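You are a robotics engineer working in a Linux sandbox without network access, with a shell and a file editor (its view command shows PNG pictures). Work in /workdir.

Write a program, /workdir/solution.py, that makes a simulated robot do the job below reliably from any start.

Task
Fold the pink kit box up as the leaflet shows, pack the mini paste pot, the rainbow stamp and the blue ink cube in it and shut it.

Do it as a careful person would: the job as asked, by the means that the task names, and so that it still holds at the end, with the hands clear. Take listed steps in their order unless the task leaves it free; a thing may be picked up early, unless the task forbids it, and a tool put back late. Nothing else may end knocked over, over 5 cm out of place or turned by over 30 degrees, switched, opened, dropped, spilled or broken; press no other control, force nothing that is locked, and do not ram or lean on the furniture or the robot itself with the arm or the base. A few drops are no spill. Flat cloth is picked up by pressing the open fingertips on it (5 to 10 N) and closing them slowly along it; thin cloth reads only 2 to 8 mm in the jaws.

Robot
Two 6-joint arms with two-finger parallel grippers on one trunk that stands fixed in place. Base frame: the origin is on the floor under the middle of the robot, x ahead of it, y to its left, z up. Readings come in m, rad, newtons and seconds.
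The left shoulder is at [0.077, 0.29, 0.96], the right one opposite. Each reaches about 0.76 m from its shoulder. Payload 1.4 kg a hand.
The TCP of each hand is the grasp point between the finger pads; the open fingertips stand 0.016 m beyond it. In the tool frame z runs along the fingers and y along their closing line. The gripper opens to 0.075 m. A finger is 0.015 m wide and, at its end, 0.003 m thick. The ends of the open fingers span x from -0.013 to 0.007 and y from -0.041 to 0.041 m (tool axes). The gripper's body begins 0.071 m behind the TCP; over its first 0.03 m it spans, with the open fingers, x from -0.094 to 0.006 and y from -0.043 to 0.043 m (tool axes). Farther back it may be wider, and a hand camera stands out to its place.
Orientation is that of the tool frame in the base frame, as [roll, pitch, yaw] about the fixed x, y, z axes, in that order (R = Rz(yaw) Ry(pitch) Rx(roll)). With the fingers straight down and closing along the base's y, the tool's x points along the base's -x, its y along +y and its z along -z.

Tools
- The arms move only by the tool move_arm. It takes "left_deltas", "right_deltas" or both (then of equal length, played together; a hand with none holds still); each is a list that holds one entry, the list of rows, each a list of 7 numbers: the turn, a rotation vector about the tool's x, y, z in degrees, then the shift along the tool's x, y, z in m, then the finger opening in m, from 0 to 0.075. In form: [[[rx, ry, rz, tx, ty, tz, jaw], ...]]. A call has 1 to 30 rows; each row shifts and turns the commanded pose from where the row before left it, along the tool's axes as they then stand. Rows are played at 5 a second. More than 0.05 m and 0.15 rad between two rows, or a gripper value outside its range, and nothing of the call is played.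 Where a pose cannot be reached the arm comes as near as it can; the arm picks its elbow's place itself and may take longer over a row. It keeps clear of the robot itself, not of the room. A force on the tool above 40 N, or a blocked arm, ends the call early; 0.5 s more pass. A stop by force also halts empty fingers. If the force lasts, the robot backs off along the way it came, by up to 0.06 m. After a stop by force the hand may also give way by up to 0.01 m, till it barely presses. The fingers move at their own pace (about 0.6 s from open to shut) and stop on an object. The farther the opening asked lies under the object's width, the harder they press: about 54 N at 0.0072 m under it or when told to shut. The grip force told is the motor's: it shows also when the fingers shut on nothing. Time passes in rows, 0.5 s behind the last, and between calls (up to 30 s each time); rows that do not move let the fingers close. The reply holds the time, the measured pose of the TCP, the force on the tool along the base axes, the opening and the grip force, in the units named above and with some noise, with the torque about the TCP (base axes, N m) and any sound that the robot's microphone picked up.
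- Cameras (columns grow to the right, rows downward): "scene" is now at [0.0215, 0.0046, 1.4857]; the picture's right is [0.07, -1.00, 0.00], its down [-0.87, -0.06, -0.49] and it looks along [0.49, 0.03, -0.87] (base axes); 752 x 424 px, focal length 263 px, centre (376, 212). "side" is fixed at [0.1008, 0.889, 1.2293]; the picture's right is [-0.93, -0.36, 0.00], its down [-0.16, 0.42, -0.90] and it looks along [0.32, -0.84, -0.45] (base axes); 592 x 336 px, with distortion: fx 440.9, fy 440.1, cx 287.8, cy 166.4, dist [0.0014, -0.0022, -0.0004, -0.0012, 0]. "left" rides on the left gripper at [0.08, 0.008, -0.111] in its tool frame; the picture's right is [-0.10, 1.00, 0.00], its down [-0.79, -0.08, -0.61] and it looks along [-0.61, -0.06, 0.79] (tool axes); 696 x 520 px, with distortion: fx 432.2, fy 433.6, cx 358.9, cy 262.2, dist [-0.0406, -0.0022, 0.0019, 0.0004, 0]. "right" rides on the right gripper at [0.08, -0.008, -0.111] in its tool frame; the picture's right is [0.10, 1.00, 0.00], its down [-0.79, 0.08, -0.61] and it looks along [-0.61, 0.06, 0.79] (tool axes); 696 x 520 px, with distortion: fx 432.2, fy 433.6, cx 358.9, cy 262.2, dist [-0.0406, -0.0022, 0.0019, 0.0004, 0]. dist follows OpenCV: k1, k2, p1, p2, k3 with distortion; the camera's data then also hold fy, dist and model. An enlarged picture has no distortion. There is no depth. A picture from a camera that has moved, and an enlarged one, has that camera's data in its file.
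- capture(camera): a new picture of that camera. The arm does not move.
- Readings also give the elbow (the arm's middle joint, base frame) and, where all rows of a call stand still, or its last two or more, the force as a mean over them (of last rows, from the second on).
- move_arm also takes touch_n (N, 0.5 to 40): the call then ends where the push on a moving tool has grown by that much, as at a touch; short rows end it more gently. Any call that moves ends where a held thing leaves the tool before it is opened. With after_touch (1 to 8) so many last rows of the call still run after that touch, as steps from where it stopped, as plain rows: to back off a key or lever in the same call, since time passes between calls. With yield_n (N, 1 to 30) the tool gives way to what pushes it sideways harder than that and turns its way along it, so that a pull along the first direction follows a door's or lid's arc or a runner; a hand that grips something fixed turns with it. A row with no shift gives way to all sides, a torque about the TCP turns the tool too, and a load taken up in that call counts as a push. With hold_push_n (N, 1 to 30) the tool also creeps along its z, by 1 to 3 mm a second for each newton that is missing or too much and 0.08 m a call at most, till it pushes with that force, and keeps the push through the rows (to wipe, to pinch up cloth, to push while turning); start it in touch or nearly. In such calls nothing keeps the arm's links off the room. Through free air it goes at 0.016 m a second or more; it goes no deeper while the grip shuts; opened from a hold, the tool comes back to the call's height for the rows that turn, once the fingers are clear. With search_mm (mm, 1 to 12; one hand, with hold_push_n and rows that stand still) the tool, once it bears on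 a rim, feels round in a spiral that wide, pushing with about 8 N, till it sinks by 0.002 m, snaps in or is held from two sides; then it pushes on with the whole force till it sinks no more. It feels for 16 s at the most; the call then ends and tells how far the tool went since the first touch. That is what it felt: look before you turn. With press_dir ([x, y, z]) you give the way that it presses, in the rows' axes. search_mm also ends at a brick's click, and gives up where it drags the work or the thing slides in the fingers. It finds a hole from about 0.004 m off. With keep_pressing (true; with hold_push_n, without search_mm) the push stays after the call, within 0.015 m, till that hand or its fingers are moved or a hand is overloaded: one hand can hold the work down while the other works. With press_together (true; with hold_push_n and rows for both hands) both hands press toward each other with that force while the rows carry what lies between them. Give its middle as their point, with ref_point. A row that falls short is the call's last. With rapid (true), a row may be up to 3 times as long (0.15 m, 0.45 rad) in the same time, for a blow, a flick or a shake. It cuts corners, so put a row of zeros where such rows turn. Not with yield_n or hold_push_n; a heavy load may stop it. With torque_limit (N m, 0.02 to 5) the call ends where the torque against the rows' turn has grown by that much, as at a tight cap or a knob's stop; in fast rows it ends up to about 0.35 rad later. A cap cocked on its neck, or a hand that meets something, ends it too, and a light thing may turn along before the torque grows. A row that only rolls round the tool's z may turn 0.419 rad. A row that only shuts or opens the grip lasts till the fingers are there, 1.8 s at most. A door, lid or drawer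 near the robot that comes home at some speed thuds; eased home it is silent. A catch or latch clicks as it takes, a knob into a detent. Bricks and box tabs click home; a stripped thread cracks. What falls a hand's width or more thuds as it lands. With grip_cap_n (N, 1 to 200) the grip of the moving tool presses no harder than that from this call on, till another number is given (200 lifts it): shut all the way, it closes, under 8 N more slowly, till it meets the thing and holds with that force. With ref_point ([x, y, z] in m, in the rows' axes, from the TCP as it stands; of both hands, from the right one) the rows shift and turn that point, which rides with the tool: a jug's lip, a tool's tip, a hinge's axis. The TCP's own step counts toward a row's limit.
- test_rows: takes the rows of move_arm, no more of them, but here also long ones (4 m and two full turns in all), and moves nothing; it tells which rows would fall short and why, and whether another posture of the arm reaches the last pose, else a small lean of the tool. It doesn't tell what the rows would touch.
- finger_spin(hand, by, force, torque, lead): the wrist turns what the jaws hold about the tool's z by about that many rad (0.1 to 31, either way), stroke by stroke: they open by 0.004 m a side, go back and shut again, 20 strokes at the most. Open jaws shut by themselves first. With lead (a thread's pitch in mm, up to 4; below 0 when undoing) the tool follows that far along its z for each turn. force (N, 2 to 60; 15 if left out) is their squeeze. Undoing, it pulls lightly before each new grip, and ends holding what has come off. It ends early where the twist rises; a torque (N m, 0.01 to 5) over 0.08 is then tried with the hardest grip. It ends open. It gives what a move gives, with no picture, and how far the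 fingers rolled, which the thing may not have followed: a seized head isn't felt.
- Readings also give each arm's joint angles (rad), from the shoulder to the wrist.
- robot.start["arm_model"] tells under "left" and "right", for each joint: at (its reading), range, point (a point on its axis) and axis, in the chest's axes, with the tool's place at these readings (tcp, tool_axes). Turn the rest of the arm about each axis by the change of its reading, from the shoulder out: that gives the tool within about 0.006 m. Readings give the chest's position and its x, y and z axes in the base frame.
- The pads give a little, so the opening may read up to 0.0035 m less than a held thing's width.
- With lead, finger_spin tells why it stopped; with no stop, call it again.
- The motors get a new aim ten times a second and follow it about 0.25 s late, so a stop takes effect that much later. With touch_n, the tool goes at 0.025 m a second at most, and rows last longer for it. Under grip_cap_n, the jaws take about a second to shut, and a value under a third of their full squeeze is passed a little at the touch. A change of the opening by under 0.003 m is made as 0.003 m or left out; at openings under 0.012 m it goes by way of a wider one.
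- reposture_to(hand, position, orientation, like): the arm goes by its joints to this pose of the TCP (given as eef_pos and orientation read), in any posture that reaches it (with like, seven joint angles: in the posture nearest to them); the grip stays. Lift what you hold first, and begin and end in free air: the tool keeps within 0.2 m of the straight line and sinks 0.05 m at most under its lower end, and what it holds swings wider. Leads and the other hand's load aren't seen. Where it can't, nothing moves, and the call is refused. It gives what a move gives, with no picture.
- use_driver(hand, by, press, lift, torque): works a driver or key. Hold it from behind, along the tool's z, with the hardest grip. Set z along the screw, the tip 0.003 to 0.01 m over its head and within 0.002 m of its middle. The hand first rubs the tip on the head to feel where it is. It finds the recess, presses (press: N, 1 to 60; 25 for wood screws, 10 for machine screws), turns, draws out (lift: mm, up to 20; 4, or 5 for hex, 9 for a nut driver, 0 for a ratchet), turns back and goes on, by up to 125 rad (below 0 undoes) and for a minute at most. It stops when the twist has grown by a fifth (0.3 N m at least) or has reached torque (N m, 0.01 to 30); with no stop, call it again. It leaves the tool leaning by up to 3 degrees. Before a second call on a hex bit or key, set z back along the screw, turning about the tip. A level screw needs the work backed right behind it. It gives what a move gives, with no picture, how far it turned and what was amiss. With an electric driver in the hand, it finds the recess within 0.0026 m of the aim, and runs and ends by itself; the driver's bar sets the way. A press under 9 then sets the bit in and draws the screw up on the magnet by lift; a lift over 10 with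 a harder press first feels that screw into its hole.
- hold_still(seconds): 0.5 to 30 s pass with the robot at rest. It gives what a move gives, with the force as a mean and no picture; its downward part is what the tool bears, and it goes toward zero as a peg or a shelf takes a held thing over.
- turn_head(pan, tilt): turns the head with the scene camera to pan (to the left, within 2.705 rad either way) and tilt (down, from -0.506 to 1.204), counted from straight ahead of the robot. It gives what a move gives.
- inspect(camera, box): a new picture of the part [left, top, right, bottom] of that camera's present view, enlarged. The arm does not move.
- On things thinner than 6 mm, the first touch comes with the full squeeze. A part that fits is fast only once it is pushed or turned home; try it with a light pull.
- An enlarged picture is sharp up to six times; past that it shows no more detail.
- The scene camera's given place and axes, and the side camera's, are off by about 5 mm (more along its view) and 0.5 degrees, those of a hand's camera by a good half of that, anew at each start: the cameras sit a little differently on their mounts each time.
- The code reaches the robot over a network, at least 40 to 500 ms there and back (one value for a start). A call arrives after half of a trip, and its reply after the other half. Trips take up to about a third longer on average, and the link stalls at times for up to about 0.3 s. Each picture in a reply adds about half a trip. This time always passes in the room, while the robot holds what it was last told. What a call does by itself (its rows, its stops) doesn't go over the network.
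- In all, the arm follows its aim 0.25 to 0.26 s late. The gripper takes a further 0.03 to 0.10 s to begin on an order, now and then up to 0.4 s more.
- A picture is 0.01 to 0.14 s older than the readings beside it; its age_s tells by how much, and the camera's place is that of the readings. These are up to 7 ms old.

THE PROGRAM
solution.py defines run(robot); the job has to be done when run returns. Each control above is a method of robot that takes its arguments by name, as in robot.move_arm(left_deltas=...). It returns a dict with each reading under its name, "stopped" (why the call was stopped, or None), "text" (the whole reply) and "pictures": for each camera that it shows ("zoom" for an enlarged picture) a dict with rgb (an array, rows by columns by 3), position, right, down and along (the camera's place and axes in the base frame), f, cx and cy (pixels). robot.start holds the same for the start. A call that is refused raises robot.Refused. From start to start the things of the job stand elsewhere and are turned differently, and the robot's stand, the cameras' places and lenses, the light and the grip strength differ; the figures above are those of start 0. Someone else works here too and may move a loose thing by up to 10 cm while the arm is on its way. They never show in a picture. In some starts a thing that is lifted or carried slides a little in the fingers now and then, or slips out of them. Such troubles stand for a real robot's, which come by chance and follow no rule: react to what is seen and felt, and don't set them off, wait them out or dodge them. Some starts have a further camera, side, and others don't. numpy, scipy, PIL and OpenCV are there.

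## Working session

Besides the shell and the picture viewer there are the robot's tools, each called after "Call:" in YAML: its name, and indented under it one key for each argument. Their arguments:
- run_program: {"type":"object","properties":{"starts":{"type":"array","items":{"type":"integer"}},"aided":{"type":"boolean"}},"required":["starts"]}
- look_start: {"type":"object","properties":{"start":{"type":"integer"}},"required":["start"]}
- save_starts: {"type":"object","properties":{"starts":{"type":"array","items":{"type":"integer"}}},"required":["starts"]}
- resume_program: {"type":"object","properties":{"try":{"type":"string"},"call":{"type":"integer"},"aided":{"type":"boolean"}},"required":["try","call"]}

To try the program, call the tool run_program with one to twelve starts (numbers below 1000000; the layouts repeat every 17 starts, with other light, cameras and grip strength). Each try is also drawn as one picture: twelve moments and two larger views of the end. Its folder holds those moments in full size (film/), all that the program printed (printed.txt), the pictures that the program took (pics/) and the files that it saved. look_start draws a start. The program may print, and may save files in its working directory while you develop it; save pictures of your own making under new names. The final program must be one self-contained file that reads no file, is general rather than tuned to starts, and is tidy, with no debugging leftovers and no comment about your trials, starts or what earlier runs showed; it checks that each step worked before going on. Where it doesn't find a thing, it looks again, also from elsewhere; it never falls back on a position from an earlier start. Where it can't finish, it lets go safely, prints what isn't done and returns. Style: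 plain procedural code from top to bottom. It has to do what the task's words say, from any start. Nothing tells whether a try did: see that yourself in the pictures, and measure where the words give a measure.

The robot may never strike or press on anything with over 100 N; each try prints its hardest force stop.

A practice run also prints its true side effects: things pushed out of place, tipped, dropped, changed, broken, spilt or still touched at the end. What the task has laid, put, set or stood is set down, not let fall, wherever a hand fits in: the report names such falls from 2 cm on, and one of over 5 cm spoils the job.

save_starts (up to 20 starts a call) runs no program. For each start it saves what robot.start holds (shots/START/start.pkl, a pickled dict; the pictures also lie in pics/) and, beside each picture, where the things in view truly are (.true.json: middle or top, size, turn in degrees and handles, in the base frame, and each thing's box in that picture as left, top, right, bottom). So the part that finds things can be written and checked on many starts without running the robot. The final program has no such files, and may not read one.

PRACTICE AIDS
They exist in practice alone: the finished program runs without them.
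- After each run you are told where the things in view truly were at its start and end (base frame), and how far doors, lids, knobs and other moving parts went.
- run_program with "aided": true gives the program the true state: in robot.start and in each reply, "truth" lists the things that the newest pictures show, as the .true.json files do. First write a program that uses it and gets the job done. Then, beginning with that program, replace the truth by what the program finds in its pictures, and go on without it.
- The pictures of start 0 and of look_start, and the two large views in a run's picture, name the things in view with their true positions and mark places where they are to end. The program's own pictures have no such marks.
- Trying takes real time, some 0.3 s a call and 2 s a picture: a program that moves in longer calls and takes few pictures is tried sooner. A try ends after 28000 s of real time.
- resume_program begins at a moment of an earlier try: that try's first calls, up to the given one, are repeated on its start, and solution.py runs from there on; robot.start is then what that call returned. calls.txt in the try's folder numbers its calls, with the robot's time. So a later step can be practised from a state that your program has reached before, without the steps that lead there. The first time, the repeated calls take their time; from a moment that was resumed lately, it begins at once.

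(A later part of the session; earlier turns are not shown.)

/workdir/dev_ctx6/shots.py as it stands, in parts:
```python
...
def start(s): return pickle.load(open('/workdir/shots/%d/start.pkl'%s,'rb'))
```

```bash
cd /workdir; for r in 045 047 048; do for f in runs/$r*/solution.py; do echo == $f; sed -n '/^def body/,$p' $f; done; done; cat runs/047*/printed.txt | cut -c1-150 | head -30;  cat runs/048*/printed.txt | cut -c1-150 | head -30; cat runs/045*/printed.txt | cut -c1-150 | head -50
```

```text
== runs/045_start5/solution.py
def body():
    h='right'; seat(h); print(S['r']['text'][:900]); leave(h); let_go('left'); rest('left'); rest('right'); survey(); save('a5tray')
    S['show'] = 'fw iw wt lbe rbe llidw rlidw bw lid'
    for n in ('left back ear','right back ear'): sweep(n,160,4)
    survey()
    for n in ('left lid wing','right lid wing'): prefold(n,['front wall'])
    for h in list(S['held']): let_go(h); rest(h)
    survey(); save('a5wpre')
    for n in ('left lid wing','right lid wing'): sweep(n,155,8)
    survey(); save('a5wings')
def run(robot):
    load(robot, 'a5sq'); S['show'] = 'fw iw wt rfe rs'; guard(body)
== runs/047_start5/solution.py
def body():
    look(); n='right lid wing'; w=S['ang'][n]; S['ang']['back wall']=0
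    first=[state(moved(S['B'],.004*Z)),state(moved(tray_at(25),.004*Z)),lid_state(n,25,35,-3,-1,w)]
    h=hold(['front wall'],first); assert h=='right'; follow(first[:2])
    twist(n,[first[2],lid_state(n,25,0,35,0,w),lid_state(n,25,0,87,0,w),lid_state(n,25,0,65,15,90),lid_state(n,25,0,53,28,152)],8,lid_state(n,25,0,44,14,86))
    save_('w2'); n='left lid wing'; w=S['ang'][n]; rest('left'); look(); print(angles())
    twist(n,[lid_state(n,27,8,S['ang']['back wall'],S['ang']['lid'],w),lid_state(n,25,0,48,14,90),lid_state(n,25,0,53,14,152)],30,lid_state(n,25,0,44,14,88))
    save_('w3')
def run(robot):
    load(robot, 'a5wpre'); S['show'] = 'fw llidw rlidw bw lid lidflap'; guard(body)
== runs/048_start5/solution.py
def body():
    S['ang'].update({'back wall':20,'lid':6,'flap':-5,'right lid wing':86}); n='left lid wing'; w=S['ang'][n]; rest('left')
    twist(n,[lid_state(n,25,27,22,7,w),lid_state(n,25,0,48,14,60),lid_state(n,25,0,53,14,152)],30,lid_state(n,25,0,32,10,88))
    S['ang'].update({'back wall':20,'lid':6}); rest('left'); look(); print(S['ang']); save_('w3'); n='flap'
    twist(n,[lid_state(n,25,30,22,7,S['ang'][n]),lid_state(n,15,0,30,8,70),lid_state(n,5,0,25,6,115)],2,lid_state(n,5,0,22,6,60))
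    rest('left'); look(); print(S['ang']); save_('w4')
def run(robot):
    load(robot, 'a5w2'); S['show'] = 'fw llidw rlidw bw lid lidflap'; guard(body)
hold 0.0 right front wall
shown 1 -2 -2 F 0 0 1 g6 fw=90 lidflap=1
held 0 0 0 F -1 1 1 g1 fw=90 lid=-2 lidflap=1 rlidw=23
go 0 3 -3 F 1 -1 0 g1 fw=90 lid=11 lidflap=1 rlidw=23
  R 1 -2 1 F 0 0 0 g6 fw=90 lid=11 lidflap=1 rlidw=23
go -1 4 0 F 0 -1 0 g1 bw=78 fw=90 lid=10 lidflap=1 rlidw=23
  R 0 -2 0 F 0 0 0 g6 bw=78 fw=90 lid=9 lidflap=1 rlidw=23
go 4 -1 1 F 0 0 -1 g1 fw=90 lid=12 lidflap=1 rlidw=88
  R 0 -2 0 F 0 0 0 g6 fw=90 lid=12 lidflap=1 rlidw=88
go 5 -3 4 F 0 0 -1 g1 bw=60 fw=90 llidw=20 lid=20 lidflap=-19 rlidw=150
  R 1 -1 0 F 0 0 0 g6 bw=60 fw=90 llidw=20 lid=20 lidflap=-19 rlidw=150
dwelt 5 -2 4 F 0 0 0 g1 fw=90 llidw=20 lid=20 lidflap=-19 rlidw=150
fw=90 iw=92 lbe=94 lfe=90 ls=91 rbe=94 rfe=90 rlidw=86 rs=89 wt=88 | box [0.381, 0.029, 0.739] 25.0 t0
saved a5w2 at call 511
bw=20 fw=90 iw=92 lbe=94 lfe=90 ls=91 rbe=94 rfe=90 rs=89 wt=88 | box [0.381, 0.029, 0.739] 25.0 t0
shown 2 -1 0 F 0 0 0 g6 bw=20 fw=90
held 0 0 0 F -8 2 9 g0 fw=90 llidw=26 lid=22 lidflap=-8
go 0 3 -1 F 0 0 2 g0 fw=90 llidw=21 lid=6
  R 1 -2 0 F 0 0 0 g6 fw=90 llidw=21 lid=6
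go 0 3 -1 F -1 -1 -3 g0 fw=90 llidw=21 lid=6 rlidw=86
  R 0 -1 0 F 0 0 0 g6 fw=90 llidw=21 lid=6 rlidw=86
dwelt 0 4 -2 F -1 -2 -4 g0 fw=90 llidw=21 lid=6 rlidw=86
fw=90 iw=92 lbe=94 lfe=90 llidw=21 ls=91 rbe=94 rfe=90 rs=89 wt=88 | box [0.38, 0.029, 0.739] 25.0 t0
saved a5w3 at call 548
shown 2 -1 -1 F 0 0 1 g6 bw=22 fw=90 lid=5 lidflap=-8
held 0 0 0 F -8 2 8 g1 fw=90 llidw=20 lid=8 lidflap=-8
go 2 1 -1 F -2 0 5 g1 fw=90 llidw=60 lid=15 lidflap=-8
go 2 1 -1 F 0 0 0 g1 fw=90 llidw=152 lid=15 lidflap=-18 rlidw=86
dwelt 1 2 -2 F -1 -1 -2 g1 fw=90 llidw=152 lid=16 lidflap=-18 rlidw=86
fw=90 iw=92 lbe=94 lfe=90 llidw=88 ls=91 lid=6 lidflap=-8 rfe=90 rs=89 wt=88 | box [0.38, 0.029, 0.739] 25.0 t0
{'floor': 0.0, 'front wall': 89.5, 'wall top': 88.2, 'inner wall': 92.4, 'back wall': 24.3, 'lid': 6.1, 'flap': -8.1, 'left side': 91.3, 'left front e
saved a5w3 at call 546
shown 2 -1 -2 F 0 0 1 g6 bw=24 fw=90 lid=6 lidflap=-8
held 0 0 0 F -5 3 6 g1 fw=90 llidw=88 lid=6 lidflap=-8 rlidw=86
go 2 -1 0 F 0 0 0 g1 bw=28 fw=90 llidw=88 lid=10 lidflap=69 rlidw=86
go 2 -2 0 F 0 0 0 g1 bw=23 fw=90 llidw=88 lid=8 lidflap=114 rlidw=86
dwelt 2 -2 0 F 0 0 0 g1 bw=23 fw=90 llidw=88 lid=8 lidflap=114 rlidw=86
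fw=90 iw=92 llidw=88 ls=91 lid=6 lidflap=61 rbe=94 rlidw=86 rs=89 wt=88 | box [0.38, 0.03, 0.74] 5.0 t0
{'floor': 0.0, 'front wall': 89.5, 'wall top': 88.0, 'inner wall': 92.5, 'back wall': 21.6, 'lid': 5.5, 'flap': 60.7, 'left side': 91.3, 'left front e
saved a5w4 at call 578
shut 0 0 4 F 0 3 -3 g6 fw=90 iw=106 rfe=90 rs=89 wt=74
HEARD heard: click, click
down -1 -1 -5 F 0 0 -21 g6 fw=90 iw=93 rfe=90 rs=89 wt=87
open 0 -1 -1 F 0 0 -1 g20 fw=90 iw=92 rfe=90 rs=89 wt=87
time_s: 666.3
left_eef_pos: [0.3148, 0.0998, 0.7737]
left_orientation: [-3.089, 0.527, 1.595]
left_force: [-2.3, 0.9, 14.4]
left_mean force: [-2.47, 1.34, 14.71]
left_moment: [-0.01, -0.38, 0.02]
left_finger_gap: 0.0012
left_finger_force: 50.9
left_joint angles: [0.532, 0.4, 0.0, 2.278, 0.215, 1.1, -0.969]
left_elbow: [0.1661, 0.2381, 1.2028]
right_eef_pos: [0.3947, -0.0131, 0.7769]
right_orientation: [-3.115, 0.026, -3.121]
right_force: [-1.2, -1.9, 0.6]
right_mean force: [-1.8, -2.16, -0.09]
right_moment: [0.01, -0.03, 0.04]
right_finger_gap: 0.0203
right_finger_force: 0.0
right_joint angles: [0.663, 0.974, 0.0, 1.199, 0.962, 1.606, 0.641]
right_elbow: [0.2478, -0.153, 1.108]
right joints allow a turn about the tool's z of: [1.396, -1.92]
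chest position: [-0.0, -0.0, 0.96]
chest axes: [[1.0, 0.0, 0.0002], [0.0, 1.0, 0.0], [-0.0002, 0.0, 1.0]]
draw back right 0.42
draw back left 0.00
look left 0.36
bw=1 fw=90 iw=92 lbe=78 lfe=90 ls=92 rbe=76 rfe=90 rs=89 wt=87 | box [0.397, 0.059, 0.739] 2.0 t0
saved a5tray at call 363
sweep left back ear left 2.915
end -6 0 -2 F -1 0 0 g0 bw=1 fw=90 iw=92 lbe=172 rbe=76 wt=87
borne 1 -1 -2 F -1 1 3 g0 bw=1 fw=90 iw=92 lbe=162 rbe=76 wt=87
swept 1 -1 0 F 0 0 -1 g0 bw=1 fw=90 iw=92 lbe=94 lid=-1 rlidw=1 wt=87
sweep right back ear left 2.937
end 8 1 3 F 0 -1 -1 g0 bw=1 fw=90 iw=92 lbe=94 rbe=172 wt=87
borne 0 0 0 F 0 0 0 g0 bw=1 fw=90 iw=92 lbe=94 rbe=159 wt=87
swept 1 0 -1 F 0 0 0 g0 bw=1 fw=90 iw=92 lbe=94 lid=-1 rlidw=1 wt=87
look left 0.36
bw=1 fw=90 iw=92 lbe=94 lfe=90 ls=91 rbe=94 rfe=90 rs=89 wt=87 | box [0.397, 0.06, 0.739] 2.0 t0
prefold left lid wing right front wall 0.12
raised -2 -2 -1 F -1 0 2 g6 bw=-2 fw=90 iw=92 llidw=42 lid=1 wt=88
down -2 -2 1 F 0 0 0 g6 bw=1 fw=90 iw=92 lbe=94 rbe=94 wt=88
draw back right 0.00
prefold right lid wing right front wall 2.849
TROUBLE the right hand finds no free way ['body', 'prefold', 'grasp', 'travel']
saved trouble at call 439
```

```bash
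cd /workdir; export OMP_NUM_THREADS=1; df -h /workdir | tail -1; du -sh runs; python3 - <<'E'
import sys; sys.path.insert(0,'dev'); import shots
for s in (0,1,5,11,13):
    st=shots.start(s); print(s,[(k,p['rgb'].shape,round(p['f']),'dist' in p) for k,p in st['pictures'].items()])
E
ls runs/*/pics | grep zoom | head -3; cat dev/shots.py; cat dev/cam.py
```

```text
/dev/vda        252G  2.4G   79G   3% /
811M	runs
0 [('scene', (424, 752, 3), 263, False), ('right', (520, 696, 3), 432, True), ('left', (520, 696, 3), 432, True), ('side', (336, 592, 3), 441, True)]
1 [('scene', (424, 752, 3), 381, False), ('right', (520, 696, 3), 432, True), ('left', (520, 696, 3), 432, True), ('side', (336, 592, 3), 461, True)]
5 [('scene', (424, 752, 3), 389, False), ('right', (520, 696, 3), 432, True), ('left', (520, 696, 3), 432, True), ('side', (336, 592, 3), 461, True)]
11 [('scene', (424, 752, 3), 582, False), ('right', (520, 696, 3), 432, True), ('left', (520, 696, 3), 432, True), ('side', (336, 592, 3), 461, True)]
13 [('scene', (424, 752, 3), 465, False), ('right', (520, 696, 3), 432, True), ('left', (520, 696, 3), 432, True), ('side', (336, 592, 3), 461, True)]
001_zoom.json
001_zoom.png
002_zoom.json
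import json,glob,pickle
def truth(s):
    t={}
    for f in glob.glob('/workdir/shots/%d/pics/*.true.json'%s):
        d=json.load(open(f))
        for a in (d if isinstance(d,list) else d['things']): t[a['name']]=a
    return t
def start(s): return pickle.load(open('/workdir/shots/%d/start.pkl'%s,'rb'))
import numpy as np, cv2, json
def load(png):
    j=json.load(open(png[:-4]+'.json')); j['rgb']=cv2.imread(png)[:,:,::-1].copy()
    for k in ('position','right','down','along'): j[k]=np.array(j[k])
    return j
def project(p,X):
    Xc=(np.asarray(X)-p['position'])@np.array([p['right'],p['down'],p['along']]).T
    x=Xc[...,0]/Xc[...,2]; y=Xc[...,1]/Xc[...,2]
    if 'dist' in p:
        k1,k2,p1,p2,k3=p['dist']; r2=np.minimum(x*x+y*y,3); g=1+k1*r2+k2*r2**2+k3*r2**3
        x,y=x*g+2*p1*x*y+p2*(r2+2*x*x), y*g+p1*(r2+2*y*y)+2*p2*x*y
    return np.stack([x*p['f']+p['cx'],y*p.get('fy',p['f'])+p['cy']],-1)
def montage(files,out,cols=2,scale=1.0,labels=None):
    ims=[cv2.imread(f) if isinstance(f,str) else f for f in files]
    ims=[cv2.resize(i,None,fx=scale,fy=scale,interpolation=cv2.INTER_AREA) for i in ims]
    h=max(i.shape[0] for i in ims); w=max(i.shape[1] for i in ims)
    W=np.zeros((h*((len(ims)+cols-1)//cols),w*cols,3),np.uint8)
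    for k,i in enumerate(ims):
        W[k//cols*h:k//cols*h+i.shape[0],k%cols*w:k%cols*w+i.shape[1]]=i
        t=labels[k] if labels else (files[k].split('/')[-1][:-4] if isinstance(files[k],str) else '')
        cv2.putText(W,t,(k%cols*w+3,k//cols*h+14),0,0.45,(0,0,255),1)
    cv2.imwrite(out,W)
```

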